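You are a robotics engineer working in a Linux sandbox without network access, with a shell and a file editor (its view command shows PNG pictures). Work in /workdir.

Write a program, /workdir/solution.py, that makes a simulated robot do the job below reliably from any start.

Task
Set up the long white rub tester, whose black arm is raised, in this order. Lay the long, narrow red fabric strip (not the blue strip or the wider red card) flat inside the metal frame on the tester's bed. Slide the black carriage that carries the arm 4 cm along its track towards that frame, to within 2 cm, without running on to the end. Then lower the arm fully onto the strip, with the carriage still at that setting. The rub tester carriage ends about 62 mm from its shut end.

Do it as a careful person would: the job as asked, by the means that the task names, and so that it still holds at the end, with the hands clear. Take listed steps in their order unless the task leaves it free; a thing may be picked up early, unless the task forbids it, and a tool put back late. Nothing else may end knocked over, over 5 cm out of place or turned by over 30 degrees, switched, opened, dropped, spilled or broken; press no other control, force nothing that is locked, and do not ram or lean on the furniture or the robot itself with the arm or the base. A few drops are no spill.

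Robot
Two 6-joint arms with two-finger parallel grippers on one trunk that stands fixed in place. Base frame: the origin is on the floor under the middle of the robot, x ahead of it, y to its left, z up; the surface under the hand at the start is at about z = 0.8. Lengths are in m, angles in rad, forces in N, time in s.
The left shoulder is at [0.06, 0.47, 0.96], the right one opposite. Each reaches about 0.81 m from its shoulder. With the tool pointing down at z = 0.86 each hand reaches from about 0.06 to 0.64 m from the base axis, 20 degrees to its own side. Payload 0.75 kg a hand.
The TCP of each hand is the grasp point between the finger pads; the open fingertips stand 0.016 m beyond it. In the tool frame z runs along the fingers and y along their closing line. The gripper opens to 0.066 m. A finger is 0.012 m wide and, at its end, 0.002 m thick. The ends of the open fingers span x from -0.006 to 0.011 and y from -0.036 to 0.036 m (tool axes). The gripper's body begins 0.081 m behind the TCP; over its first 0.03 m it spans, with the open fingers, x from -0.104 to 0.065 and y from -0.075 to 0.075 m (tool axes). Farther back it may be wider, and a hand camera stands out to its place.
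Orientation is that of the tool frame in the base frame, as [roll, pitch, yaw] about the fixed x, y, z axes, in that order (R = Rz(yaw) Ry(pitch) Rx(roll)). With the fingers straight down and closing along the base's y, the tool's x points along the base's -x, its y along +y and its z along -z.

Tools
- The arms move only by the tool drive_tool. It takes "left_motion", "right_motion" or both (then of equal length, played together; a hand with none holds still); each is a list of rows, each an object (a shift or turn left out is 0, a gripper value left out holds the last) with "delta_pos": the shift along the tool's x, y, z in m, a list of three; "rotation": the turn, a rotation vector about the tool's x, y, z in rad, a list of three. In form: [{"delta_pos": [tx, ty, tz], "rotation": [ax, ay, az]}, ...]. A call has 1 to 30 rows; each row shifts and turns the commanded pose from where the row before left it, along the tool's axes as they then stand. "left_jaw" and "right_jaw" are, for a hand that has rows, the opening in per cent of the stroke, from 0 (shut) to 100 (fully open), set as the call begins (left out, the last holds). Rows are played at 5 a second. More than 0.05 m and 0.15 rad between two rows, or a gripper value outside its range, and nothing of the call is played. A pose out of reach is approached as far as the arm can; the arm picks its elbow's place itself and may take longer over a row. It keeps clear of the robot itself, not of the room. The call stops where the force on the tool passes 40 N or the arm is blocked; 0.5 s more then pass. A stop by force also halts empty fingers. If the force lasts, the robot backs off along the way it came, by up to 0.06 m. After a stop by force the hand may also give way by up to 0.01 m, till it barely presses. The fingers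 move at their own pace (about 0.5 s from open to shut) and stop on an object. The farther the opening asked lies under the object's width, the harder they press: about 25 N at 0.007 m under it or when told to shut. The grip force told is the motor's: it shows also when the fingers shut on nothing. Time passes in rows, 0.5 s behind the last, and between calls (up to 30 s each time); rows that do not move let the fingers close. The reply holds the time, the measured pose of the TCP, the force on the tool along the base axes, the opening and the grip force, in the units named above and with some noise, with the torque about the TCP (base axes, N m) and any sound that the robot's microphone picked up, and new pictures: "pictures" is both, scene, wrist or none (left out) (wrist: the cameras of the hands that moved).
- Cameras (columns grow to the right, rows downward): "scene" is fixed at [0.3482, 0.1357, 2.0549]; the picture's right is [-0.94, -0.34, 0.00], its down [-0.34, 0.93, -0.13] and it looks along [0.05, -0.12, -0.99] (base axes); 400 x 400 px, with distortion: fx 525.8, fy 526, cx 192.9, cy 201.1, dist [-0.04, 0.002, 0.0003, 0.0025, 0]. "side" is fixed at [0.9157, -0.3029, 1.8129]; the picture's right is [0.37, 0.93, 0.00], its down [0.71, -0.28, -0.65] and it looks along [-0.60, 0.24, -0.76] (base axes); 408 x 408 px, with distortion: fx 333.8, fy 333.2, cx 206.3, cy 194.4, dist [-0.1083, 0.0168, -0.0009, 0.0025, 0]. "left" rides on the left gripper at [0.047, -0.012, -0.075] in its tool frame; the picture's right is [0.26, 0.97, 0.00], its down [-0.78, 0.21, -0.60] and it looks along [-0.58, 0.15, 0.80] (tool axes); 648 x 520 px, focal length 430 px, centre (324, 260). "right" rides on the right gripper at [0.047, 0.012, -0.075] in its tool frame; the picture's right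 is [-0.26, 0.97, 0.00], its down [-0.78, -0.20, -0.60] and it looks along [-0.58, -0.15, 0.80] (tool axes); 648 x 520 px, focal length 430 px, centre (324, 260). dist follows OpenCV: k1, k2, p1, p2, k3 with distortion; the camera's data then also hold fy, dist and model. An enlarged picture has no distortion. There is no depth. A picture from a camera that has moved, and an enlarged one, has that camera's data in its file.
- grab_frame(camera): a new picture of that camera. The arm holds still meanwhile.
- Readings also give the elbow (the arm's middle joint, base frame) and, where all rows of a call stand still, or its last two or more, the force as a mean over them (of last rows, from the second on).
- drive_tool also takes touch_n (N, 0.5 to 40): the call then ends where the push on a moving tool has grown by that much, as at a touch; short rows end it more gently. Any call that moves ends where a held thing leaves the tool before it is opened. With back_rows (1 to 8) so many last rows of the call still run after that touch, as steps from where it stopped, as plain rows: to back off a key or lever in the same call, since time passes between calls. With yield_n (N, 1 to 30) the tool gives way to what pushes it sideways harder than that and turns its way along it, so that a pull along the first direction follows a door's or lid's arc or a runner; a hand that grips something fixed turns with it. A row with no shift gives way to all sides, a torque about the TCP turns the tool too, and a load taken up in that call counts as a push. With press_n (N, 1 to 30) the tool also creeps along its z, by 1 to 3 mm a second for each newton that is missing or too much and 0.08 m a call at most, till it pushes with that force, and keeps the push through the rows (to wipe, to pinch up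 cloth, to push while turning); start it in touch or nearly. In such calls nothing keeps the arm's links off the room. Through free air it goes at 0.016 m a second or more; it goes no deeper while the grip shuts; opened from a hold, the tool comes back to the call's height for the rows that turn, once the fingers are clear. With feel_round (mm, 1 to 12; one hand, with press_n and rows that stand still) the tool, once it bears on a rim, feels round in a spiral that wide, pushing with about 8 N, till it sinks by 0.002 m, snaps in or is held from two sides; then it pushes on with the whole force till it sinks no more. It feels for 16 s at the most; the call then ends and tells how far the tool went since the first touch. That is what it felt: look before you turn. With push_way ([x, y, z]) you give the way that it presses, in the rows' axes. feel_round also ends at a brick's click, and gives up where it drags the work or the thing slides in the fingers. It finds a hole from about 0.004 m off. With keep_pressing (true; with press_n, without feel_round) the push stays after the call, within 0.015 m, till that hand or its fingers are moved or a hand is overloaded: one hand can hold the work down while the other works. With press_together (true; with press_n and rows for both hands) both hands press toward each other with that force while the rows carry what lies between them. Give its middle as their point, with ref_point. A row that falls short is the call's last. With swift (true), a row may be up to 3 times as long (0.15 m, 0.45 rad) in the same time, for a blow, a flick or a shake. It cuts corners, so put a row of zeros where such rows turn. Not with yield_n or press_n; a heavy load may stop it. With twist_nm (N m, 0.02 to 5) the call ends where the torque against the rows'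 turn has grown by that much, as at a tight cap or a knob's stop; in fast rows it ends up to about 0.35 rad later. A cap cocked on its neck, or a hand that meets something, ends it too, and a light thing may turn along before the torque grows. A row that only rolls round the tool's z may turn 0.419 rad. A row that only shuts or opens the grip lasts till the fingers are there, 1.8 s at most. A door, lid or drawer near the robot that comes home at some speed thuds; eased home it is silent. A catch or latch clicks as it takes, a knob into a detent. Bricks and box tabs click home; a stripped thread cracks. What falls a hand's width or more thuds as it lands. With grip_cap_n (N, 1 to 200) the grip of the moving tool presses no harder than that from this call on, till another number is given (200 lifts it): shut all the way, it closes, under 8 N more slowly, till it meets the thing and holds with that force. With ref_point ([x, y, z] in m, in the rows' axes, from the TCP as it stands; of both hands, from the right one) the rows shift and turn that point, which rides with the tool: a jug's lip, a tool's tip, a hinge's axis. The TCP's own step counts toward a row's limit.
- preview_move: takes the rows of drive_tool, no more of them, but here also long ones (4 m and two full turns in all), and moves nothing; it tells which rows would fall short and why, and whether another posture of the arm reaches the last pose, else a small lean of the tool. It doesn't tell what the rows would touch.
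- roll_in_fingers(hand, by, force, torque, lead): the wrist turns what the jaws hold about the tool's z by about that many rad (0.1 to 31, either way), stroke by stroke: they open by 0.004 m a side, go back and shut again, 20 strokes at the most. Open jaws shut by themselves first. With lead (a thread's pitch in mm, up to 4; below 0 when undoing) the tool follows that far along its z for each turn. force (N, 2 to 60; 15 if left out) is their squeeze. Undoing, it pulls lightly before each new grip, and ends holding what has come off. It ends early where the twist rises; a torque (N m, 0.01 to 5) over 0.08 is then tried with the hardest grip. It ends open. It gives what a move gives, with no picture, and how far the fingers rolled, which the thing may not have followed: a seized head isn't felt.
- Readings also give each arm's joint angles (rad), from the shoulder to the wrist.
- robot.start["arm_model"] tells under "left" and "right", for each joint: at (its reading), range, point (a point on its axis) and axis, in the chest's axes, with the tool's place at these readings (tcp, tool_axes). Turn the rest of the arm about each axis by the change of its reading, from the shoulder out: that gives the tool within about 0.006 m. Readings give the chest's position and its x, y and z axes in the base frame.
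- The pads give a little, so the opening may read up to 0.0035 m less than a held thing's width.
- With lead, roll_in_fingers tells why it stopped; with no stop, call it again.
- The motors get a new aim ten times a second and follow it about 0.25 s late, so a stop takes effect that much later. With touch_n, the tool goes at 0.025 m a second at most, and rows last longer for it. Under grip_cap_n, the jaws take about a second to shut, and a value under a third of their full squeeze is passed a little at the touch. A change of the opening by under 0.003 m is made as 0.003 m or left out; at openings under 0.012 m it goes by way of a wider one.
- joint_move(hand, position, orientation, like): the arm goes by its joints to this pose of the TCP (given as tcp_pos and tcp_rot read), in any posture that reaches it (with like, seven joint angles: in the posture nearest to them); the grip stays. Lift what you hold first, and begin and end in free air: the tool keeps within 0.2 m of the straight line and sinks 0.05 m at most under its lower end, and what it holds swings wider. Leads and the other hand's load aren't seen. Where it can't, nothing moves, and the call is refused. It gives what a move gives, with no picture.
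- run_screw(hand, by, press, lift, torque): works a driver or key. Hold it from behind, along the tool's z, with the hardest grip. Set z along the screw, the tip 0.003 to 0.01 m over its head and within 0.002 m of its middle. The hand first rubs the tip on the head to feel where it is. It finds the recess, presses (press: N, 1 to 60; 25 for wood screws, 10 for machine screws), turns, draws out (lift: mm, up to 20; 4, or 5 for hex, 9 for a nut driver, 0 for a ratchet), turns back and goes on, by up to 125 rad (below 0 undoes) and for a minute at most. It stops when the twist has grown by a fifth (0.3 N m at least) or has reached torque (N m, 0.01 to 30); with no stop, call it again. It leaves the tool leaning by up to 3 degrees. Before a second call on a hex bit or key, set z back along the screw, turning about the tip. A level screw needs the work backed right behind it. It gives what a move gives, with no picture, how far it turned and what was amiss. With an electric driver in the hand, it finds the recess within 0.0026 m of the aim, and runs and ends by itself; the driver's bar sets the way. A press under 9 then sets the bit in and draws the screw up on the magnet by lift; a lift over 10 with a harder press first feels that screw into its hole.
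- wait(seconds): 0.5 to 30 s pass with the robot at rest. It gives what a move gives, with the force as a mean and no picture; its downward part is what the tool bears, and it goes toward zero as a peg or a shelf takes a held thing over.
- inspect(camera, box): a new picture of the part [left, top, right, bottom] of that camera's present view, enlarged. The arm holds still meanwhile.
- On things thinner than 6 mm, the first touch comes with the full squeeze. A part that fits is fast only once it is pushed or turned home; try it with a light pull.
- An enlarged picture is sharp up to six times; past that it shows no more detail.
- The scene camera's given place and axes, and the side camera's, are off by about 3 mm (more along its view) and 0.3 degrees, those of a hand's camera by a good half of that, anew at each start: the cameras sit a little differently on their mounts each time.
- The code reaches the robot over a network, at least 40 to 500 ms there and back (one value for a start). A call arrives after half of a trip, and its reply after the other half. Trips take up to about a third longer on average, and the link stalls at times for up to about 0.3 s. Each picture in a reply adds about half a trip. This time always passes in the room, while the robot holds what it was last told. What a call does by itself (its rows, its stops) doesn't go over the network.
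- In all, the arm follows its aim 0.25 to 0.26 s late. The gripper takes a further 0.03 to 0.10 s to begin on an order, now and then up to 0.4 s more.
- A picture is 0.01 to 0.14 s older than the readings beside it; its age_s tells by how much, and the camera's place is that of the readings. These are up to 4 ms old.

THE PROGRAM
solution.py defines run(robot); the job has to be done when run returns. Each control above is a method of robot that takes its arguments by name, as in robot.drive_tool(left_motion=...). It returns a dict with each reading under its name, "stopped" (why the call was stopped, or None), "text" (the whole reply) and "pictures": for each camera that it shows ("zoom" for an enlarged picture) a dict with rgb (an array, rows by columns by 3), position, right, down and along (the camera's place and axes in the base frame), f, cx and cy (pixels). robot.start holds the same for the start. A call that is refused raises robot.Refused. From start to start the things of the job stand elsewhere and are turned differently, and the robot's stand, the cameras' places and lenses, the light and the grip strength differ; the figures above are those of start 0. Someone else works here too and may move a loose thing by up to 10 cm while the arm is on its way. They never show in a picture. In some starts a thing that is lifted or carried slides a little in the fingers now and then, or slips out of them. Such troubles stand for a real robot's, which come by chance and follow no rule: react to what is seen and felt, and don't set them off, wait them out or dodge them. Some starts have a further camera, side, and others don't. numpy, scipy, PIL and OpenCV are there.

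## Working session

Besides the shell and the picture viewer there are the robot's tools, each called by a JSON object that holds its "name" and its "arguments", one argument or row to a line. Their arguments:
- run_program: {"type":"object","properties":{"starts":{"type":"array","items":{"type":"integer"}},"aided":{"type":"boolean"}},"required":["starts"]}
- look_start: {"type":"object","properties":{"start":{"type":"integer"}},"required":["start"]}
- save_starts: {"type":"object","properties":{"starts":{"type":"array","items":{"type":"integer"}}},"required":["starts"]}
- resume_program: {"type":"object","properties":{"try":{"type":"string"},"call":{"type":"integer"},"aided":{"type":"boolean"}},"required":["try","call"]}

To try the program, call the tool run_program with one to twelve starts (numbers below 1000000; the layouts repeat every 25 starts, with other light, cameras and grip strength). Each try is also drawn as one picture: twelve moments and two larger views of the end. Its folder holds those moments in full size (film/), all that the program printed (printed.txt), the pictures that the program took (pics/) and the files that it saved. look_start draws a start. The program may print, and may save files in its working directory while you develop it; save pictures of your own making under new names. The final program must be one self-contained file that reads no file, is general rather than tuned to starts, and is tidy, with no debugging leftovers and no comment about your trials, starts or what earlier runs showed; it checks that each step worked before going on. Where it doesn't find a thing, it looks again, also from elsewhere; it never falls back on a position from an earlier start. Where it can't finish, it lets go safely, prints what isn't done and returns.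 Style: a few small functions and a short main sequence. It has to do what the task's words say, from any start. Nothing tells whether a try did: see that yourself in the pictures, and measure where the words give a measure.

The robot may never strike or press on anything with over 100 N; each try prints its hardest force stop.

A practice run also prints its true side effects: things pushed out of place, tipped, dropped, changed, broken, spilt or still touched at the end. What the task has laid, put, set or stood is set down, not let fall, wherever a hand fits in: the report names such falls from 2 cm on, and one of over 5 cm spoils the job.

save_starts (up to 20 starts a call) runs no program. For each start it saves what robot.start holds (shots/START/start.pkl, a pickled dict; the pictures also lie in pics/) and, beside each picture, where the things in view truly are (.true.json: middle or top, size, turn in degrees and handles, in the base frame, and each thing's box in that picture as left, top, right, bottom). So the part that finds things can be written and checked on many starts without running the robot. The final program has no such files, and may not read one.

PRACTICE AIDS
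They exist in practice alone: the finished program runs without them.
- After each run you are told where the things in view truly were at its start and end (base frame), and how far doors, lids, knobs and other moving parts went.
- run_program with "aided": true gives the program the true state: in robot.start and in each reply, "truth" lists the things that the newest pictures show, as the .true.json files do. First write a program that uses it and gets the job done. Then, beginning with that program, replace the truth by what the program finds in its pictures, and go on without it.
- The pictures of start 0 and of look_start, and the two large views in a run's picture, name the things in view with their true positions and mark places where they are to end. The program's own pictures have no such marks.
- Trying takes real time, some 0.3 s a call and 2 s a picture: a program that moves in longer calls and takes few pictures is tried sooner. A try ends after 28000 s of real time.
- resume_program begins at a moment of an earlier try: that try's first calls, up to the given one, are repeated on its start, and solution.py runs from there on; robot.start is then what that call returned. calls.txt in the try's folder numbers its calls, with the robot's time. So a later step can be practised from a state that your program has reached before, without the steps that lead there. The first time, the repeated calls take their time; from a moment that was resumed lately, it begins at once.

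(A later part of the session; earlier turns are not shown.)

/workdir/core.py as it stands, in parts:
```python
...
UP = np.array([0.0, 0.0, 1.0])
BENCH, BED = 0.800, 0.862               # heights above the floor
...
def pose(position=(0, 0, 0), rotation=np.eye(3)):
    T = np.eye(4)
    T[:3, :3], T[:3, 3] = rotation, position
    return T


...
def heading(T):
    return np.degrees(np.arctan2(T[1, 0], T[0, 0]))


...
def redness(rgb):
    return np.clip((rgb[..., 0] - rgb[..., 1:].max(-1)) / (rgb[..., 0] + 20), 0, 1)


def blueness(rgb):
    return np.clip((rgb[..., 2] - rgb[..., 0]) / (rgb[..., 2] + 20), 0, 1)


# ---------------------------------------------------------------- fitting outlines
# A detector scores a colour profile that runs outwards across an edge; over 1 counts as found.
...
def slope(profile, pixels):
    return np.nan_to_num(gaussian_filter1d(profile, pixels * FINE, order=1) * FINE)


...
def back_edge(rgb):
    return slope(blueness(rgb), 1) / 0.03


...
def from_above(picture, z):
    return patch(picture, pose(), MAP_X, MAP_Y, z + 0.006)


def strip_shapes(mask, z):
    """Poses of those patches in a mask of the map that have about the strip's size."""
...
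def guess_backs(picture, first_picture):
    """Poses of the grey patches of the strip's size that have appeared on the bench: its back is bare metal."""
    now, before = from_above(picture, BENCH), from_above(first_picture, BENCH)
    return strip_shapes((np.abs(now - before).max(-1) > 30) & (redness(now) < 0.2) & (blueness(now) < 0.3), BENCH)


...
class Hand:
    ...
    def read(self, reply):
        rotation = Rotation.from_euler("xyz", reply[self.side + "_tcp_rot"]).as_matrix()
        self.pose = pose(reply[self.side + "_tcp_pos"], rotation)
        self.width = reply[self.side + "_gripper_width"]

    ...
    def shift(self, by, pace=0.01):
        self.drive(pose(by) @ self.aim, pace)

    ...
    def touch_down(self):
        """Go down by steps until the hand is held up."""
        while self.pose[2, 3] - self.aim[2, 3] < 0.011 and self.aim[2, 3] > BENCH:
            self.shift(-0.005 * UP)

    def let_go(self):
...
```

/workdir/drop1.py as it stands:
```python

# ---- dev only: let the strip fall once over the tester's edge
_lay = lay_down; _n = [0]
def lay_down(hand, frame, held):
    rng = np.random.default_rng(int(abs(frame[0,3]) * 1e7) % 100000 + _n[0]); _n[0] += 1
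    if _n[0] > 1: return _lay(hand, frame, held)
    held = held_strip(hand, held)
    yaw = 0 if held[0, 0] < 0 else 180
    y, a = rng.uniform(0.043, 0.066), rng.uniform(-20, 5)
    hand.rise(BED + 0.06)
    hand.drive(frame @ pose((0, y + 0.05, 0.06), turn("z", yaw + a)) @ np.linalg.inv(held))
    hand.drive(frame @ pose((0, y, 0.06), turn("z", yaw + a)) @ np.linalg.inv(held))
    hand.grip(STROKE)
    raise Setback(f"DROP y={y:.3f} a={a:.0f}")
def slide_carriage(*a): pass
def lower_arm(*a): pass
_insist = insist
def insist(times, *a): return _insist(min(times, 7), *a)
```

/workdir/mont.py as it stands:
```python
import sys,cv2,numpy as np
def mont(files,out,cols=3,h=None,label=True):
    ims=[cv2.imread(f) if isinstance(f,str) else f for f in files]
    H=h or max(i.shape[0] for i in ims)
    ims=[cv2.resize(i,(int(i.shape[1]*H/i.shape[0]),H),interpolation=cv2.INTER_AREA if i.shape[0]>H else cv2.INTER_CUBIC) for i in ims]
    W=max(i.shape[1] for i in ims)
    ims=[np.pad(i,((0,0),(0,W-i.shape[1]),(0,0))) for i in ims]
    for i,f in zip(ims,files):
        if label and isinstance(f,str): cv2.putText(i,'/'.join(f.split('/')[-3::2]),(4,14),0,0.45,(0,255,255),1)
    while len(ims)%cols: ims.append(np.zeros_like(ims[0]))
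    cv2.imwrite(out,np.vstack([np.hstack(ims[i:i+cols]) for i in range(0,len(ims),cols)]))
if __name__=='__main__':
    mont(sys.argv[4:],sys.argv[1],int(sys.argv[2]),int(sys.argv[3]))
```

```bash
cd /workdir && python3 - <<'E'
s=open('core.py').read()
def sub(old,new):
    global s
    assert s.count(old)==1,old
    s=s.replace(old,new)
sub('''        """Go down by steps until the hand is held up."""
        while self.pose[2, 3] - self.aim[2, 3] < 0.011 and self.aim[2, 3] > BENCH:
            self.shift(-0.005 * UP)
''','''        """Go down by steps until the hand no longer follows its aim."""
        while self.aim[2, 3] > BENCH - 0.01:
            height = self.pose[2, 3]
            self.shift(-0.005 * UP)
            if self.pose[2, 3] > max(height - 0.001, self.aim[2, 3] + 0.009):
                return
''')
sub('''def blueness(rgb):
    return np.clip((rgb[..., 2] - rgb[..., 0]) / (rgb[..., 2] + 20), 0, 1)


''','')
sub('''    return slope(blueness(rgb), 1) / 0.03
''','''    return slope((rgb[:, 2] - rgb[:, 0]) / (rgb[:, 2] + 20), 1) / 0.03
''')
sub('''    """Poses of the grey patches of the strip's size that have appeared on the bench: its back is bare metal."""
    now, before = from_above(picture, BENCH), from_above(first_picture, BENCH)
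    return strip_shapes((np.abs(now - before).max(-1) > 30) & (redness(now) < 0.2) & (blueness(now) < 0.3), BENCH)
''','''    """Poses of the pale patches of the strip's size that have appeared on the bench: its back is bare metal."""
    paler = from_above(picture, BENCH).min(-1) - from_above(first_picture, BENCH).min(-1) > 30
    return strip_shapes(cv2.medianBlur(np.uint8(paler), 9), BENCH)
''')
open('core.py','w').write(s)
E
cat > v_back.py <<'E'
import pickle,sys,numpy as np,core as C,cv2
from mont import mont
ims=[]
for r in sys.argv[1:]:
    L=pickle.load(open(f'runs/{r}/log.pkl','rb'))
    P=[l[2]['pictures']['scene'] for l in L if l[0]=='grab_frame' and 'scene' in l[2]['pictures']]
    print(r,[[(*(g[:2,3]*1000).round().tolist(),round(C.heading(g))) for g in C.guess_backs(p,P[0])] for p in P[1:8]])
    for p in P[2:8]:
        ims.append(np.uint8(np.nan_to_num(C.from_above(p,C.BENCH)))[130:340,40:200,::-1].copy())
    ims+=[np.zeros_like(ims[0])]*(-len(ims)%6)
mont(ims,'v/a.png',12 if len(ims)>12 else 6,150 if len(ims)>12 else 260)
E
python3 v_back.py 037_start62 037_start1 037_start5 036_start62; cat core.py devtail.py drop1.py > solution.py
```

```text
037_start62 [[], [(464.0, -98.0, 99)], [(464.0, -97.0, 100)], [(465.0, -98.0, 100)], [(465.0, -98.0, 100)], [(464.0, -98.0, 99)], [(464.0, -98.0, 99)]]
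037_start1 [[], [(472.0, -145.0, 98)], [(472.0, -145.0, 97)], [(472.0, -145.0, 97)], [(472.0, -145.0, 97)], [(472.0, -145.0, 97)], [(472.0, -145.0, 98)]]
037_start5 [[], [], [], [], [(455.0, -115.0, 82)], [(455.0, -115.0, 82)], [(455.0, -115.0, 82)]]
036_start62 [[], [(458.0, -24.0, 82)], [(458.0, -23.0, 82)], [(458.0, -23.0, 82)], [(457.0, -24.0, 82)], [(457.0, -24.0, 82)], [(457.0, -24.0, 82)]]
```

{"name": "run_program", "arguments": {
  "starts": [62,1,5,7]
}}

```text
start 62: the program ran to its end; ended at 188 s after 122 calls; force stops 0; side effects: none; picture: runs/038_start62/film.png
truly, at the start (base frame, m): rub specimen middle [0.414, 0.06, 0.803], turned 47.0 degrees; rub tester bed top [0.55, -0.085, 0.862], turned -90.0 degrees; rub tester carriage middle [0.558, 0.321, 0.878], slid to 0.0216 (shut 0.0, open 0.102); rub tester arm middle [0.55, 0.182, 1.066], turned to 49.2 degrees (shut -1.0, open 50.0); rub specimen middle [0.37, 0.358, 0.803], turned 90.0 degrees
truly, at the end (base frame, m): rub specimen middle [0.551, -0.085, 0.865], turned 90.0 degrees; rub tester bed top [0.55, -0.085, 0.862], turned -90.0 degrees; rub tester carriage middle [0.558, 0.321, 0.878], slid to 0.0216 (shut 0.0, open 0.102); rub tester arm middle [0.55, 0.182, 1.066], turned to 49.2 degrees (shut -1.0, open 50.0); rub specimen middle [0.37, 0.358, 0.803], turned 90.0 degrees
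truly, parts that move: rub tester carriage slides from 0 (shut) to 102 (open) mm: 21.6 at the start, 21.6 to 21.6 on the way, 21.6 at the end; rub tester arm turns from -1 (shut) to 50 (open) degrees: 49.2 at the start, 49.2 to 49.2 on the way, 49.2 at the end; eyelet press ram slides from 0 (shut) to 42 (open) mm: -0 at the start, -0 to -0 on the way, -0 at the end; rub tester crank turns from 0 (shut) to 360 (open) degrees: 55.1 at the start, 55.1 to 55.1 on the way, 55.1 at the end; needle detector sense dial turns from 0 (shut) to 60 (open) degrees: 0 at the start, 0 to 0 on the way, 0 at the end; rub tester counter zero button slides from 0 (shut) to 3 (open) mm: -0 at the start, -0 to -0 on the way, -0 at the end; inspection bench second door turns from 0 (shut) to 100 (open) degrees: 0 at the start, 0 to 0 on the way, 0 at the end
Beginning lay_strip again: the hand's camera does not find it where it was
Beginning lay_strip again: stopped in row 10 (right hand): the held thing left the tool; the commanded pose is now the measured one
Beginning lay_strip again: the strip may be resting on the frame's rim
Not done: keep the carriage at its setting. The carriage stands at 21 mm.

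start 1: the program ran to its end; ended at 146 s after 97 calls; force stops 0; side effects: none; picture: runs/038_start1/film.png
truly, at the start (base frame, m): rub specimen middle [0.352, -0.139, 0.803], turned -79.0 degrees; rub tester bed top [0.55, -0.135, 0.862], turned -90.0 degrees; rub tester carriage middle [0.558, 0.271, 0.878], slid to 0.0216 (shut 0.0, open 0.102); rub tester arm middle [0.55, 0.132, 1.066], turned to 49.2 degrees (shut -1.0, open 50.0)
truly, at the end (base frame, m): rub specimen middle [0.551, -0.136, 0.865], turned -90.0 degrees; rub tester bed top [0.55, -0.135, 0.862], turned -90.0 degrees; rub tester carriage middle [0.558, 0.271, 0.878], slid to 0.0216 (shut 0.0, open 0.102); rub tester arm middle [0.55, 0.132, 1.066], turned to 49.2 degrees (shut -1.0, open 50.0)
truly, parts that move: rub tester carriage slides from 0 (shut) to 102 (open) mm: 21.6 at the start, 21.6 to 21.6 on the way, 21.6 at the end; rub tester arm turns from -1 (shut) to 50 (open) degrees: 49.2 at the start, 49.2 to 49.2 on the way, 49.2 at the end; eyelet press ram slides from 0 (shut) to 42 (open) mm: -0 at the start, -0 to -0 on the way, -0 at the end; rub tester crank turns from 0 (shut) to 360 (open) degrees: 55.1 at the start, 55.1 to 55.1 on the way, 55.1 at the end; needle detector sense dial turns from 0 (shut) to 60 (open) degrees: 0 at the start, 0 to 0 on the way, 0 at the end; rub tester counter zero button slides from 0 (shut) to 3 (open) mm: -0 at the start, -0 to -0 on the way, -0 at the end
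Beginning lay_strip again: DROP y=0.057 a=-20
Beginning lay_strip again: the strip had to be drawn clear of the tester
Not done: keep the carriage at its setting. The carriage stands at 21 mm.

start 5: the program ran to its end; ended at 212 s after 129 calls; force stops 0; side effects: none; picture: runs/038_start5/film.png
truly, at the start (base frame, m): rub specimen middle [0.335, -0.147, 0.803], turned 76.0 degrees; rub tester bed top [0.55, -0.135, 0.862], turned -90.0 degrees; rub tester carriage middle [0.558, 0.271, 0.878], slid to 0.0216 (shut 0.0, open 0.102); rub tester arm middle [0.55, 0.132, 1.066], turned to 49.2 degrees (shut -1.0, open 50.0)
truly, at the end (base frame, m): rub specimen middle [0.55, -0.133, 0.865], turned 90.0 degrees; rub tester bed top [0.55, -0.135, 0.862], turned -90.0 degrees; rub tester carriage middle [0.558, 0.271, 0.878], slid to 0.0216 (shut 0.0, open 0.102); rub tester arm middle [0.55, 0.132, 1.066], turned to 49.2 degrees (shut -1.0, open 50.0)
truly, parts that move: rub tester carriage slides from 0 (shut) to 102 (open) mm: 21.6 at the start, 21.6 to 21.6 on the way, 21.6 at the end; rub tester arm turns from -1 (shut) to 50 (open) degrees: 49.2 at the start, 49.2 to 49.2 on the way, 49.2 at the end; eyelet press ram slides from 0 (shut) to 42 (open) mm: -0 at the start, -0 to -0 on the way, -0 at the end; rub tester crank turns from 0 (shut) to 360 (open) degrees: 55.1 at the start, 55.1 to 55.1 on the way, 55.1 at the end; needle detector sense dial turns from 0 (shut) to 60 (open) degrees: 0 at the start, 0 to 0 on the way, 0 at the end; rub tester counter zero button slides from 0 (shut) to 3 (open) mm: -0 at the start, -0 to -0 on the way, -0 at the end
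Beginning lay_strip again: DROP y=0.044 a=4
Beginning lay_strip again: the strip had to be drawn clear of the tester
Beginning lay_strip again: the strip had to be turned face up
Not done: keep the carriage at its setting. The carriage stands at 22 mm.

start 7: the program ran to its end; ended at 186 s after 99 calls; force stops 0; side effects: none; picture: runs/038_start7/film.png
truly, at the start (base frame, m): rub specimen middle [0.414, -0.038, 0.803], turned 43.0 degrees; rub tester bed top [0.55, -0.135, 0.862], turned -90.0 degrees; rub tester carriage middle [0.558, 0.271, 0.878], slid to 0.0216 (shut 0.0, open 0.102); rub tester arm middle [0.55, 0.132, 1.066], turned to 49.2 degrees (shut -1.0, open 50.0)
truly, at the end (base frame, m): rub specimen middle [0.55, -0.135, 0.865], turned 90.0 degrees; rub tester bed top [0.55, -0.135, 0.862], turned -90.0 degrees; rub tester carriage middle [0.558, 0.271, 0.878], slid to 0.0216 (shut 0.0, open 0.102); rub tester arm middle [0.55, 0.132, 1.066], turned to 49.2 degrees (shut -1.0, open 50.0)
truly, parts that move: rub tester carriage slides from 0 (shut) to 102 (open) mm: 21.6 at the start, 21.6 to 21.6 on the way, 21.6 at the end; rub tester arm turns from -1 (shut) to 50 (open) degrees: 49.2 at the start, 49.2 to 49.2 on the way, 49.2 at the end; eyelet press ram slides from 0 (shut) to 42 (open) mm: -0 at the start, -0 to -0 on the way, -0 at the end; rub tester crank turns from 0 (shut) to 360 (open) degrees: 55.1 at the start, 55.1 to 55.1 on the way, 55.1 at the end; needle detector sense dial turns from 0 (shut) to 60 (open) degrees: 0 at the start, 0 to 0 on the way, 0 at the end; rub tester counter zero button slides from 0 (shut) to 3 (open) mm: -0 at the start, -0 to -0 on the way, -0 at the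 end; inspection bench second door turns from 0 (shut) to 100 (open) degrees: 0 at the start, 0 to 0 on the way, 0 at the end
Beginning lay_strip again: DROP y=0.052 a=-12
Beginning lay_strip again: the strip had to be drawn clear of the tester
Not done: keep the carriage at its setting. The carriage stands at 21 mm.
```

```bash
cd /workdir; wc -l core.py; sed -n 1,380p core.py
```

```text
710 core.py
"""Set up the rub tester: lay the red strip in the frame, slide the carriage, lower the arm.

Poses are 4 x 4 matrices, lengths are in metres and angles in degrees.
Tester axes: origin on the bed in the middle of the frame, x towards the carriage, z up.
Strip axes: origin in the middle of its underside, x towards its label, z up.
"""
from contextlib import suppress
from itertools import product

import cv2
import numpy as np
from scipy.ndimage import gaussian_filter1d
from scipy.optimize import least_squares
from scipy.spatial.transform import Rotation

UP = np.array([0.0, 0.0, 1.0])
BENCH, BED = 0.800, 0.862               # heights above the floor
STRIP = np.array([0.160, 0.050])        # length and width
FRAME = np.array([0.166, 0.056])        # inside length and width
CLOTH_MIDDLE = -0.010                   # the label takes up one end of the strip
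END_GRIP = -0.060                       # where the strip is taken to turn it over
SHUT_REAR, HINGE_AHEAD = 0.4446, 0.017  # carriage: x of its rear face when shut, and from there to the hinge
ROD_END, HINGE_HEIGHT, RAISED = 0.485, 0.042, 49.0
SETTING, SETTING_SLACK = 0.062, 0.020   # where the carriage is to stand, from its shut end
FINGERTIP = np.array([0.006, 0.0, 0.016])  # lowest corner of a leaning finger, in tool axes
STROKE, WRIST, REACH = 0.066, 0.2, 0.585


class Setback(Exception):
    """A step did not work."""


# ---------------------------------------------------------------- geometry

def turn(axis, degrees):
    return Rotation.from_euler(axis, degrees, degrees=True).as_matrix()


def pose(position=(0, 0, 0), rotation=np.eye(3)):
    T = np.eye(4)
    T[:3, :3], T[:3, 3] = rotation, position
    return T


def place(T, points):
    return np.asarray(points, float) @ T[:3, :3].T + T[:3, 3]


def heading(T):
    return np.degrees(np.arctan2(T[1, 0], T[0, 0]))


def leaning(tip, yaw, lean):
    """Tool pose with the fingertips at tip, pointing down and leaning ahead along yaw."""
    return pose(tip, turn("z", yaw) @ turn("y", 180 - lean)) @ pose(-FINGERTIP)


def inside_frame(strip, clearance):
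    """Whether a strip, given in tester axes, keeps this far from the frame's ends and sides."""
    corners = place(strip, [(x * STRIP[0] / 2, y * STRIP[1] / 2, 0) for x, y in product((-1, 1), repeat=2)])
    return np.all(np.abs(corners[:, :2]) < FRAME / 2 - clearance)


def over_tester(tester, point, margin=0.0):
    x, y, _ = place(np.linalg.inv(tester), point)
    return -0.114 - margin < x < 0.495 + margin and -0.1 - margin < y < 0.04 + margin


def cramped(tester, grip):
    """Whether the tester crowds a strip on the bench, or a hand that takes it facing along the grip's x."""
    outline = place(grip, [(0.06, 0, 0), (-0.11, 0, 0), *product((0, -0.035), (-0.05, 0.05), [0])])
    return grip[2, 3] < BED - 0.02 and any(over_tester(tester, point, 0.02) for point in outline)


# ---------------------------------------------------------------- pictures

def project(picture, points):
    ray = np.asarray(points) - picture["position"]
    depth = np.maximum(ray @ picture["along"], 1e-3)
    x, y = ray @ picture["right"] / depth, ray @ picture["down"] / depth
    k1, k2, p1, p2, k3 = picture.get("dist", (0,) * 5)
    r = x * x + y * y
    x, y = x * k + 2 * p1 * x * y + p2 * (r + 2 * x * x), y * k + p1 * (r + 2 * y * y) + 2 * p2 * x * y
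    return np.stack([picture["cx"] + picture["f"] * x, picture["cy"] + picture.get("fy", picture["f"]) * y], -1)


def sample(picture, points):
    """The colours at a grid of points; NaN where the picture ends."""
    pixels = np.float32(np.clip(project(picture, points), -9, 9999))
    return cv2.remap(np.float32(picture["rgb"]), pixels, None, cv2.INTER_LINEAR, borderValue=(np.nan,) * 3)


def patch(picture, T, xs, ys, z):
    """The picture laid flat on the plane at height z of the axes T: a row for each y."""
    x, y = np.meshgrid(xs, ys)
    return sample(picture, place(T, np.dstack([x, y, np.full_like(x, z)])))


def grab(robot, camera):
    return robot.grab_frame(camera=camera)["pictures"][camera]


def enlarge(robot, camera, picture, point, radius=0.13):
    """A new, enlarged picture of what lies within radius of a point that the camera's picture shows."""
    size = np.array(picture["rgb"].shape[1::-1])
    half = min(radius * picture["f"] / np.linalg.norm(point - picture["position"]), size.min() / 2)
    middle = np.clip(project(picture, point), half, size - half)
    box = [int(side) for side in (*(middle - half), *(middle + half))]
    return robot.inspect(camera=camera, box=box)["pictures"]["zoom"]


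def redness(rgb):
    return np.clip((rgb[..., 0] - rgb[..., 1:].max(-1)) / (rgb[..., 0] + 20), 0, 1)


# ---------------------------------------------------------------- fitting outlines
# A detector scores a colour profile that runs outwards across an edge; over 1 counts as found.

FINE = 4             # profile samples per pixel
MARGIN = 10 * FINE   # samples at each end of a profile that only feed the filters


def slope(profile, pixels):
    return np.nan_to_num(gaussian_filter1d(profile, pixels * FINE, order=1) * FINE)


def cloth_edge(rgb):
    return -slope(np.maximum(rgb[:, 0] - rgb[:, 1:].max(1), 0), 1) / 4


def back_edge(rgb):
    return slope((rgb[:, 2] - rgb[:, 0]) / (rgb[:, 2] + 20), 1) / 0.03


def bed_edge(rgb):
    return -slope(rgb[:, 0], 1) / 15


def rim_edge(rgb):
    """The last sharp rise to the bare bed, where the rim hides its own shadow."""
    light = np.log(rgb.mean(1) + 10)
    rise = (slope(light, 0.7) - slope(light, 2.5)) / 0.01
    rise[:MARGIN] = rise[-MARGIN:] = 0
    peak = (rise > max(1, 0.4 * rise.max())) & (rise >= np.roll(rise, 1)) & (rise > np.roll(rise, -1))
    return peak * np.arange(len(rise))


def rim_tint(rgb):
    """The step from bluish metal to the bed's warmer white, which shadows do not change."""
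    tint = np.log((rgb[:, 2] + 10) / (rgb[:, 0] + 10))
    return -slope(np.minimum(tint, np.fmin.reduce(tint) + 0.15), 1.2) / 0.006


def edge(detector, start, end, z, pieces):
    """An edge in short pieces (detector, middle, direction); the outside lies to its right."""
    start, end = np.array([*start, z]), np.array([*end, z])
    return [(detector, start + (end - start) * (i + 0.5) / pieces, (end - start) / pieces) for i in range(pieces)]


def rectangle(detector, x0, x1, y, z):
    corners = [(x0, -y), (x1, -y), (x1, y), (x0, y), (x0, -y)]
    return sum((edge(detector, a, b, z, n) for a, b, n in zip(corners, corners[1:], (8, 4, 8, 4))), [])


CLOTH = rectangle(cloth_edge, CLOTH_MIDDLE - 0.069, CLOTH_MIDDLE + 0.069, 0.024, 0.006)
BACK = rectangle(back_edge, -0.08 - END_GRIP, 0.08 - END_GRIP, 0.025, 0.004)
RIM = rectangle(rim_tint, -0.088, 0.088, 0.033, 0.002)
RIM_CLOSE_UP = (edge(rim_tint, (0.09, -0.028), (0.09, 0.028), 0.003, 5)
                + edge(rim_edge, (-0.085, -0.033), (0.085, -0.033), 0.003, 10)
                + edge(rim_edge, (0.085, 0.033), (-0.085, 0.033), 0.003, 10))
BED_SIDES = (edge(bed_edge, (0.3, 0.039), (-0.1, 0.039), -0.004, 16)
             + edge(bed_edge, (-0.1, -0.099), (0.16, -0.099), -0.004, 13))

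# Stages of a fit: which edges to look for, and how far from where they are expected.
STRIP_FIT = [(CLOTH, reach) for reach in (0.036, 0.012, 0.004, 0.002)]
BACK_FIT = [(BACK, reach) for _, reach in STRIP_FIT]
FRAME_ROUGHLY = [(BED_SIDES, 0.03), (BED_SIDES + RIM, 0.025), (BED_SIDES + RIM, 0.012)]
FRAME_FROM_AFAR = FRAME_ROUGHLY + [(RIM, reach) for reach in (0.008, 0.004, 0.002)]
FRAME_FROM_NEAR = FRAME_ROUGHLY + [(BED_SIDES + RIM_CLOSE_UP, 0.003), (RIM_CLOSE_UP, 0.002)]

# How far a guess may be off: turns about x, y, z in rad, then shifts along them.
FLAT = np.array([0, 0, 0.05, 0.02, 0.02, 0])
LOOSE = np.array([0.05, 0.05, 0.05, 0.012, 0.012, 0.008])
CLOSE = np.array([0.015, 0.015, 0.03, 0.005, 0.005, 0.003])


def trace(picture, T, edges, reach):
    """For each piece of edge found near its expected place: its middle, direction and line of sight."""
    found = []
    for detector, middle, piece in edges:
        out = np.cross(piece, UP) / np.linalg.norm(piece)
        a, b, c = project(picture, place(T, [middle, middle + 0.001 * out, middle + 0.01 * piece]))
        pixels_per_mm = abs(np.linalg.det([b - a, c - a])) / (np.linalg.norm(c - a) + 1e-9)
        step = 0.001 / FINE / np.clip(pixels_per_mm, 0.1, 10)
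        count = max(int(reach / step), 2 * FINE) + MARGIN
        offsets = np.arange(-count, count + 1) * step
        grid = middle + np.linspace(-0.4, 0.4, 15)[:, None, None] * piece + offsets[:, None] * out
        score = detector(sample(picture, place(T, grid)).mean(0))
        score[:MARGIN] = score[-MARGIN:] = 0
        if score.max() > 1:
            ray = place(T, middle + offsets[score.argmax()] * out) - picture["position"]
            found.append((middle, piece, ray / np.linalg.norm(ray)))
    return np.reshape(found, (-1, 3, 3))


def fit(picture, guess, stages, spread):
    """The pose near guess whose edges match the picture; None unless both long sides and an end do."""
    def moved(x):
        return pose(guess[:3, 3] + x[3:] * spread[3:],
                    Rotation.from_rotvec(x[:3] * spread[:3]).as_matrix() @ guess[:3, :3])

    def pixels_off(x):
        T = moved(x)
        normal = np.cross(place(T, found[:, 0]) - picture["position"], found[:, 1] @ T[:3, :3].T)
        return np.sum(normal * found[:, 2], 1) / np.linalg.norm(normal, axis=1) * picture["f"]

    x = np.zeros(6)
    for edges, reach in stages:
        found = trace(picture, moved(x), edges, reach)
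        x = least_squares(lambda x: np.r_[np.arcsinh(pixels_off(x) / (1 + 300 * reach)), 0.5 * x], x).x
    along = np.sign(found[np.abs(pixels_off(x)) < 2 + picture["f"] / 1000, 1, 0])
    return moved(x) if np.abs(x).max() < 5 and all(np.sum(along == way) >= 3 for way in (-1, 0, 1)) else None


def search(picture, guess, stages):
    """Fit from the guess, then from places around it: a hand's camera points some degrees from where it is read."""
    for offset in product((0, -0.02, 0.02), repeat=2):
        found = fit(picture, pose(np.dot(offset, [picture["down"], picture["right"]])) @ guess, stages, LOOSE)
        if found is not None:
            return found
    return None


# ---------------------------------------------------------------- finding things

CELL = 0.002
MAP_X, MAP_Y = np.arange(0.2, 0.8, CELL), np.arange(-0.6, 0.5, CELL)  # the part of the bench within reach


def fixed_cameras(robot):
    return [camera for camera in ("scene", "side") if camera in robot.start["pictures"]]


def overviews(hand):
    """Cameras with their pictures of the bench: the fixed ones, then the hand's, which is taken there."""
    for camera in fixed_cameras(hand.robot):
        yield camera, grab(hand.robot, camera)
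    for ahead in (0.34, 0.48):
        hand.drive(leaning((ahead, -0.3, BENCH + 0.3), 80, 5), 0.04)
        yield hand.side, hand.look()


def guess_tester(picture):
    """Best match of a long white bed with a black end, on a darker bench."""
    cell = 0.003
    xs, ys = np.arange(-0.45, 0.65, cell), np.arange(-0.35, 0.35, cell)
    x, y = np.meshgrid(np.arange(-45, 170) * cell, np.arange(-40, 21) * cell)
    white = (x > -0.114) & (x < 0.382) & (y > -0.1) & (y < 0.04)
    template = np.float32(white - white.mean())
    matches = []
    for yaw in np.arange(50, 131, 2.0):
        axes = pose((0.55, -0.1, BED), turn("z", yaw))
        light = np.nan_to_num(patch(picture, axes, xs, ys, 0).min(-1))
        _, score, _, (i, j) = cv2.minMaxLoc(cv2.matchTemplate(light, template, cv2.TM_CCORR))
        matches.append((score, axes @ pose((xs[i] - x[0, 0], ys[j] - y[0, 0], 0))))
    return max(matches, key=lambda match: match[0])[1]


def read_rod(picture, tester):
    """The carriage's distance from its shut end, from the length of shiny rod behind it; None if unseen."""
    xs = np.arange(ROD_END + 0.012, 0.32, -0.001)
    light = patch(picture, tester, xs, np.arange(-0.042, -0.022, 0.0005), 0.009).mean(-1)
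    row = light[:, 20:45].mean(1).argmax()
    rod = light[max(row - 3, 0):row + 4].max(0)
    plate, shine = np.median(light[:, 2:8]), np.median(rod[20:45])
    unlit = rod < 0.6 * plate + 0.4 * shine
    end = 30 - unlit[29::-1].argmax()
    hidden = np.convolve(unlit[end:], np.ones(10), "valid") == 10
    if not (shine > 1.3 * plate and 2 < end < 22 and hidden.any()):
        return None
    rear = ROD_END - 0.001 * hidden.argmax()
    x, _, z = place(np.linalg.inv(tester), picture["position"])
    return SHUT_REAR - rear + max(rear - x, 0) * 0.016 / z  # a camera ahead of it sees less of the rod


class Tester:
    """The rub tester as the fixed cameras see it, each a little elsewhere."""

    def __init__(self, hand):
        self.robot = hand.robot
        for _, picture in overviews(hand):
            guess = guess_tester(picture)
            fits = [(camera, fit(self.close_up(camera, guess), guess, FRAME_FROM_AFAR, FLAT))
                    for camera in fixed_cameras(self.robot)]
            self.views = [view for view in fits if view[1] is not None]
            if self.views:
                self.camera, self.pose = self.views[0]
                return
        raise Setback("the tester's frame is not to be seen")

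    def close_up(self, camera, part):
        return enlarge(self.robot, camera, self.robot.start["pictures"][camera], part[:3, 3])

    def carriage(self):
        for camera, tester in self.views * 2:
            setting = read_rod(self.close_up(camera, tester @ pose((0.4, -0.03, 0))), tester)
            if setting is not None:
                return setting
        raise Setback("the carriage is not to be seen")

    def laid_strip(self):
        """The pose, in tester axes, of the red strip where it lies at the frame."""
        picture = self.close_up(self.camera, self.pose)
        for yaw in (0, 180):
            strip = fit(picture, self.pose @ pose(rotation=turn("z", yaw)), STRIP_FIT[1:], FLAT)
            if strip is not None:
                return np.linalg.inv(self.pose) @ with_label_ahead(picture, strip)
        raise Setback("the strip is not at the frame")

    def arm_is_down(self):
        """Whether the black arm lies along the red strip, as far as its middle."""
        picture = self.close_up(self.camera, self.pose)
        bar = patch(picture, self.pose, np.linspace(-0.005, 0.05, 20), np.linspace(-0.003, 0.003, 3), 0.047)
        return np.mean((redness(bar) < 0.2) & (bar.max(-1) < 140)) > 0.7


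def with_label_ahead(picture, strip):
    """The strip's pose, turned about the cloth's middle if the printed label shows at its other end."""
    def print_contrast(T):
        end = patch(picture, T, np.linspace(0.063, 0.077, 15), np.linspace(-0.02, 0.02, 41), 0.006)
        contrast = np.nan_to_num(np.abs(np.diff(end.min(-1), axis=0)))
        return max(contrast[12:28].mean() - np.r_[contrast[:10], contrast[30:]].mean(), 3)
    return max(strip, strip @ pose((2 * CLOTH_MIDDLE, 0, 0), turn("z", 180)), key=print_contrast)


def from_above(picture, z):
    return patch(picture, pose(), MAP_X, MAP_Y, z + 0.006)


def strip_shapes(mask, z):
    """Poses of those patches in a mask of the map that have about the strip's size."""
    mask = cv2.morphologyEx(np.uint8(mask), cv2.MORPH_CLOSE, np.ones((13, 13), np.uint8))
    for contour in cv2.findContours(mask, cv2.RETR_EXTERNAL, cv2.CHAIN_APPROX_SIMPLE)[0]:
        (i, j), (a, b), angle = cv2.minAreaRect(contour)
        if 0.11 < max(a, b) * CELL < 0.175 and 0.03 < min(a, b) * CELL < 0.06:
            yield pose((MAP_X[0] + i * CELL, MAP_Y[0] + j * CELL, z), turn("z", angle + 90 * (b > a)))


def guess_strips(picture, tester):
    """Poses of the red patches of the cloth's size, on the bench or on the tester."""
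    for z in (BENCH, BED):
        for cloth in strip_shapes(redness(from_above(picture, z)) > 0.37, z):
            if over_tester(tester.pose, cloth[:3, 3]) == (z == BED):
                yield cloth @ pose((-CLOTH_MIDDLE, 0, 0))


def guess_backs(picture, first_picture):
    """Poses of the pale patches of the strip's size that have appeared on the bench: its back is bare metal."""
    paler = from_above(picture, BENCH).min(-1) - from_above(first_picture, BENCH).min(-1) > 30
    return strip_shapes(cv2.medianBlur(np.uint8(paler), 9), BENCH)


def find_strip(hand, tester):
    """The red strip's pose and whether it lies face up, from a fixed camera or else from the hand's."""
    for camera, picture in overviews(hand):
        for guess in guess_strips(picture, tester):
            close = enlarge(hand.robot, camera, picture, guess[:3, 3])
            strip = fit(close, guess, STRIP_FIT, LOOSE if camera == hand.side else FLAT)
            if strip is not None:
                return with_label_ahead(close, strip), True
            if cramped(tester.pose, guess):  # it may lean on the tester, and has to be drawn clear anyway
                return guess, True
        if camera != hand.side:
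            for guess in guess_backs(picture, hand.robot.start["pictures"][camera]):
                return guess, False
    raise Setback("the red strip is not to be seen")


# ---------------------------------------------------------------- moving
```

```bash
cd /workdir; sed -n 380,760p core.py
```

```text
# ---------------------------------------------------------------- moving

class Hand:
    """One arm. Rows go on from its aim, which the soft joints trail, so both are kept."""

    def __init__(self, robot, side):
        self.robot, self.side = robot, side
        self.read(robot.start)
        self.home = self.aim = self.pose
        self.shoulder = np.array(robot.start["chest position"]) + (0.06, 0.47 if side == "left" else -0.47, 0)

    def read(self, reply):
        rotation = Rotation.from_euler("xyz", reply[self.side + "_tcp_rot"]).as_matrix()
        self.pose = pose(reply[self.side + "_tcp_pos"], rotation)
        self.width = reply[self.side + "_gripper_width"]

    def drive(self, aim, pace=0.03, opening=None):
        """Move the aim in a straight line, by pace a row; the fingers go to the opening meanwhile."""
        shift = aim[:3, 3] - self.aim[:3, 3]
        swing = Rotation.from_matrix(self.aim[:3, :3].T @ aim[:3, :3]).as_rotvec()
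        n = int(np.clip(np.ceil(max(np.linalg.norm(shift) / pace, np.linalg.norm(swing) / 0.11)), 1, 28))
        axes = [self.aim[:3, :3] @ Rotation.from_rotvec(swing * i / n).as_matrix() for i in range(n)]
        rows = [{"delta_pos": (R.T @ shift / n).tolist(), "rotation": (swing / n).tolist()} for R in axes]
        order = {self.side + "_motion": rows + [{"delta_pos": [0, 0, 0]}] * 2}
        if opening is not None:
            order[self.side + "_jaw"] = 100 * opening / STROKE
        reply = self.robot.drive_tool(**order)
        self.read(reply)
        self.aim = self.pose if reply["stopped"] or "out of reach" in reply["text"] else aim
        if reply["stopped"]:
            raise Setback(reply["stopped"])

    def settle(self, goal, tries=1, pace=0.01, lift=0.008):
        """Bring the hand itself to a goal nearby, by aiming off by the lag that it shows."""
        for _ in range(tries):
            lag = np.clip(self.aim[:3, 3] - self.pose[:3, 3], -0.012, (0.012, 0.012, lift))
            twist = Rotation.from_matrix(self.aim[:3, :3] @ self.pose[:3, :3].T).as_rotvec()
            self.drive(pose(goal[:3, 3] + lag, Rotation.from_rotvec(0.7 * twist).as_matrix() @ goal[:3, :3]), pace)
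            if np.linalg.norm(goal[:3, 3] - self.pose[:3, 3]) < 0.0015:
                break

    def shift(self, by, pace=0.01):
        self.drive(pose(by) @ self.aim, pace)

    def ease(self, way):
        """Take the strain off the hand along a way, so that it neither presses nor springs that way."""
        self.shift(way * (way @ (self.pose[:3, 3] - self.aim[:3, 3])))

    def grip(self, opening):
        self.drive(self.aim, opening=opening)

    def look(self):
        return grab(self.robot, self.side)

    def rise(self, height):
        """Go straight up until the hand itself has nearly reached the height."""
        for _ in range(3):
            if self.pose[2, 3] < height - 0.01:
                self.shift(UP * (height - self.pose[2, 3]), 0.015)

    def park(self):
        """Rise clear of the tester, then go back to the starting pose."""
        self.rise(BED + 0.12)
        self.drive(self.home, 0.04)

    def touch_down(self):
        """Go down by steps until the hand no longer follows its aim."""
        while self.aim[2, 3] > BENCH - 0.01:
            height = self.pose[2, 3]
            self.shift(-0.005 * UP)
            if self.pose[2, 3] > max(height - 0.001, self.aim[2, 3] + 0.009):
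                return

    def let_go(self):
        """Open the fingers; a strip between them is first lowered until it rests."""
        if abs(self.width - STRIP[1]) < 0.004:
            self.touch_down()
        self.grip(STROKE)


def insist(times, hand, step, *arguments):
    """Do a step. After each setback the hand lets go and clears away, and the step begins anew."""
    for attempt in range(times):
        try:
            return step(hand, *arguments)
        except (Setback, hand.robot.Refused) as setback:
            for clear_away in (hand.let_go, hand.park):
                with suppress(Setback, hand.robot.Refused):
                    clear_away()
            if attempt == times - 1:
                raise Setback(setback)
            print(f"Beginning {step.__name__} again: {setback}")


# ---------------------------------------------------------------- the strip

STAND_OFF = [(-0.09, 0, 0.09), (-0.03, 0, 0.045), (-0.005, 0, 0.018)]  # fingertips on the way in
LEANS = (28, 33, 38)
PAGE_TURN = [(0, 0.22, -90, 0), (0, 0.22, 180, -40), (0, 0.16, 180, -70),  # x, height, yaw and lean of the hand
             (0, 0.135, 180, -70), (-0.05, 0.1, 180, -55), (-0.085, 0.04, 180, -30)]
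SURELY_INSIDE = np.array([0.0008, 0.0014])  # a strip that rests on the rim can seem this far from it


def plan_grip(hand, strip, tester):
    """Which way round (0 or 180) and with what lean to take the strip so that the arm reaches it."""
    def strain(plan):
        yaw, lean = plan
        grip = strip @ pose(rotation=turn("z", yaw))
        wrists = [place(grip @ leaning(tip, 0, lean), (0, 0, -WRIST)) for tip in (STAND_OFF[0], (0, 0, 0))]
        stretch = max(np.linalg.norm(wrist - hand.shoulder) for wrist in wrists)
        twisted = not -80 < heading(grip) < 170
        return 2 * twisted + cramped(tester.pose, grip) + 20 * max(stretch - REACH, 0) + lean / 100 + stretch / 10
    return min(product((0, 180), LEANS), key=strain)


def draw_clear(hand, tester, frame, strip):
    """Set the shut fingertips on a strip that lies against the tester, and slide it away."""
    x, y, _ = strip[:3, 3] + frame[:3, 3] - tester.pose[:3, 3]
    away, yaw = tester.pose[:3, 1], heading(tester.pose) - 90
    hand.drive(leaning((x, y, BED + 0.09), yaw, 25), 0.04, 0)
    hand.settle(leaning((x, y, BED) + 0.008 * away, yaw, 25), 2)
    hand.touch_down()
    hand.shift(0.07 * away, 0.006)
    hand.shift(0.04 * UP)


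def close_in(hand, thing, yaw, lean, tips, first_stages, later_stages):
    """Bring the fingertips to a thing by stops, seeing it anew from each; returns its pose in the hand's readings.

    The wrist is turned a few degrees from where it is read, so the thing seems turned and drifts as the hand moves.
    """
    seen, way_round = thing, pose(rotation=turn("z", yaw))
    for tip, next_tip in zip(tips, tips[1:] + [(0, 0, 0.003)]):
        hand.settle(seen @ way_round @ leaning(tip, 0, lean), pace=0.02)
        picture = hand.look()
        seen = search(picture, seen, first_stages) if seen is thing else fit(picture, seen, later_stages, CLOSE)
        if seen is None:
            raise Setback("the hand's camera does not find it where it was")
        step = (seen @ way_round)[:3, :3] @ np.subtract(next_tip, tip)
        seen = pose(step - seen[:3, :3] @ thing[:3, :3].T @ step) @ seen
    return seen


def sight_frame(hand, tester):
    """The frame's pose in the hand's own readings, which differ a little from the room's."""
    hand.drive(tester.pose @ leaning((-0.15, 0, 0.14), 0, LEANS[0]), 0.04, STROKE)
    tips = [(-0.15, 0, 0.09)] + STAND_OFF[1:]
    frame = close_in(hand, tester.pose, 0, LEANS[0], tips, FRAME_FROM_AFAR, FRAME_FROM_NEAR)
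    hand.park()
    return frame


def held_strip(hand, expected):
    """The strip's pose in tool axes, seen between the fingers."""
    strip = None
    if abs(hand.width - STRIP[1]) < 0.006:
        strip = fit(hand.look(), hand.pose @ expected, STRIP_FIT, LOOSE)
    if strip is None:
        raise Setback("the strip is not in the fingers")
    return np.linalg.inv(hand.pose) @ strip


def pick_up(hand, strip, yaw, lean, stages):
    """Take the strip by its long sides; returns the pose that it should then have in tool axes."""
    def hand_at(tip):
        return strip @ pose(rotation=turn("z", yaw)) @ leaning(tip, 0, lean)

    on_tester = strip[2, 3] > BED - 0.02
    hand.drive(hand_at((-0.09, 0, BED + 0.12 - strip[2, 3])), 0.04, STROKE)
    strip = close_in(hand, strip, yaw, lean, STAND_OFF, stages, stages[1:])
    if on_tester:
        hand.grip(FRAME[1] + 0.005)  # so that the fingertips land on the rim, not around it
    hand.settle(hand_at((-0.002, 0, 0.009)))
    hand.settle(hand_at((-0.002, 0, -0.001)))
    if not on_tester:
        hand.ease(UP)
    expected = np.linalg.inv(hand.pose) @ strip
    hand.grip(0)
    hand.rise(hand.pose[2, 3] + 0.025)
    return expected


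def turn_over(hand, tester, end):
    """Take a strip that lies face down by its end, stand it on the other, and lay it over like a page."""
    pick_up(hand, end, 0, LEANS[-1], BACK_FIT)
    hand.rise(BENCH + 0.16)
    for x, height, yaw, lean in PAGE_TURN:
        hand.drive(tester.pose @ leaning((x, 0.15, BENCH - BED + height), yaw, lean), 0.015)


def lay_down(hand, frame, expected):
    """Carry the held strip over the frame, lower it in and let go."""
    held = held_strip(hand, expected)
    yaw = 0 if held[0, 0] < 0 else 180

    def hand_at(height):
        return frame @ pose(UP * height, turn("z", yaw)) @ np.linalg.inv(held)

    hand.rise(BED + 0.06)
    hand.drive(hand_at(0.06))
    for height in (0.035, 0.02, 0.011, 0.006):
        hand.settle(hand_at(height), lift=0)
        held = held_strip(hand, held)
    hand.settle(hand_at(-0.002), lift=0)
    hand.grip(STRIP[1] + 0.005)
    if hand.width > STRIP[1] + 0.004:  # otherwise the fingertips stand inside the rim
        hand.grip(STROKE)
    hand.ease(frame[:3, 1])
    hand.shift(UP * 0.045, 0.005)
    hand.grip(STROKE)


def lay_strip(hand, tester, frame):
    """Bring the strip into the frame. If it ends off the middle, the frame's pose is corrected for the next go."""
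    strip, face_up = find_strip(hand, tester)
    yaw, lean = plan_grip(hand, strip, tester)
    grip = strip @ pose(rotation=turn("z", yaw)) @ pose((0 if face_up else END_GRIP, 0, 0))
    if cramped(tester.pose, grip):
        draw_clear(hand, tester, frame, strip)
        raise Setback("the strip had to be drawn clear of the tester")
    if not face_up:
        turn_over(hand, tester, grip)
        raise Setback("the strip had to be turned face up")
    lay_down(hand, frame, pick_up(hand, strip, yaw, lean, STRIP_FIT))
    hand.park()
    laid = tester.laid_strip()
    if not inside_frame(laid, SURELY_INSIDE):
        twist = np.clip((heading(laid) + 90) % 180 - 90, -1.5, 1.5)
        frame[:] = frame @ pose(-0.7 * np.clip(laid[:3, 3], -0.003, 0.003), turn("z", -0.7 * twist))
        raise Setback("the strip may be resting on the frame's rim")


# ---------------------------------------------------------------- the carriage and the arm

def slide_carriage(hand, tester, axes):
    """Push the carriage's rear face with shut fingers: short at first, then by what is seen to be missing."""
    def behind(setting, back=0.0, above=0.0):
        return axes @ leaning((SHUT_REAR - setting + back, -0.005, 0.015 + above), 180, 35)

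    now, push_to = tester.carriage(), SETTING - 0.016
    for _ in range(4):
        if now > SETTING - 0.004:
            break
        hand.drive(behind(now, 0.06, 0.09), 0.04, 0)
        hand.drive(behind(now, 0.035, 0.02), 0.02)
        hand.settle(behind(now, 0.025), 2)
        hand.settle(behind((now + push_to) / 2 - 0.005), pace=0.005)
        hand.settle(behind(push_to), pace=0.005)
        hand.drive(behind(push_to, 0.05, 0.05), 0.015)
        hand.park()
        now = tester.carriage()
        push_to += min(SETTING - now, 0.025)
    if abs(now - SETTING) > SETTING_SLACK - 0.005:
        raise Setback(f"the carriage stands at {now * 1000:.0f} mm")


def on_bar(axes, setting, angle, back=0.0):
    """Tool pose that holds the arm from the side, with one finger above it and one below."""
    hinge = pose((SHUT_REAR - HINGE_AHEAD - setting, 0, HINGE_HEIGHT), turn("y", angle))
    side_on = turn("x", 18) @ turn("z", -20) @ turn("x", 90)
    return axes @ hinge @ pose((-0.27, 0, 0), side_on) @ pose((0, 0, 0.007 - back))


def guide_down(hand, tester, axes, setting):
    """Lead the held arm round its hinge until it rests, keeping the carriage at its setting."""
    across = axes[:3, 1]
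    for angle in (46, 42, 37, 31, 25, 18, 11, 6, 3, 1.5, 0, -1.5, -3, -4.5):
        goal = on_bar(axes, setting, angle)
        goal[:3, 3] += across * (across @ (hand.pose[:3, 3] - goal[:3, 3]))  # the hinge allows no sideways move
        height = hand.pose[2, 3]
        with suppress(Setback):
            hand.settle(goal, pace=0.006, lift=0.02)
            if angle in (25, 11):
                setting += np.clip(SETTING - tester.carriage(), -0.008, 0.008)
        rests = angle < 3 and height - hand.pose[2, 3] < 0.002 and hand.pose[2, 3] > goal[2, 3] + 0.003
        if rests or hand.width < 0.004:
            return


def withdraw(hand, axes):
    """Open the fingers, keep them clear above and below the arm, and draw them out sideways."""
    resting, across = hand.pose, axes[:3, 1]
    with suppress(Setback):
        hand.drive(pose(UP * 0.012) @ resting, opening=0.044)
        hand.settle(pose(UP * 0.004) @ resting, 4, lift=0.035)
    with suppress(Setback):
        hand.shift(0.05 * across + 0.024 * UP, 0.006)
    hand.shift(0.06 * across + 0.08 * UP, 0.02)


def lower_arm(hand, tester, axes):
    setting = tester.carriage()
    beside = axes @ leaning((0.285, 0.15, 0.225), -90, 30)  # by way of here the wrist stays within its range
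    if not tester.arm_is_down():
        hand.drive(beside, 0.04, STROKE)
        hand.drive(on_bar(axes, setting, RAISED, 0.11))
        hand.drive(on_bar(axes, setting, RAISED, 0.045), 0.02)
        hand.settle(on_bar(axes, setting, RAISED, 0.035), 2)
        hand.settle(on_bar(axes, setting, RAISED), 3)
        hand.grip(0)
        if 0.006 < hand.width < 0.022:
            guide_down(hand, tester, axes, setting)
        withdraw(hand, axes)
        hand.drive(beside, 0.04)
        hand.park()
    if not tester.arm_is_down():
        raise Setback("the arm is still raised")


def run(robot):
    left, right = Hand(robot, "left"), Hand(robot, "right")
    to_do = ["lay the strip in the frame", "slide the carriage", "lower the arm"]
    try:
        tester = Tester(right)
        frame = insist(3, right, sight_frame, tester)
        insist(16, right, lay_strip, tester, frame)
        to_do.pop(0)
        axes = pose(np.r_[0.6 * frame[:2, 3] + 0.4 * tester.pose[:2, 3], BED], tester.pose[:3, :3])
        insist(2, left, slide_carriage, tester, axes)
        to_do.pop(0)
        insist(3, left, lower_arm, tester, axes)
        to_do.pop(0)
        setting = tester.carriage()
        if abs(setting - SETTING) > SETTING_SLACK:
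            to_do.append("keep the carriage at its setting")
        if not inside_frame(tester.laid_strip(), -0.001):
            to_do.append("keep the strip in the frame")
        outcome = f"Not done: {', '.join(to_do)}" if to_do else "Done"
        print(f"{outcome}. The carriage stands at {setting * 1000:.0f} mm.")
    except (Setback, robot.Refused) as setback:
        print(f"Not done: {', '.join(to_do) or 'the final check'} ({setback}).")
```

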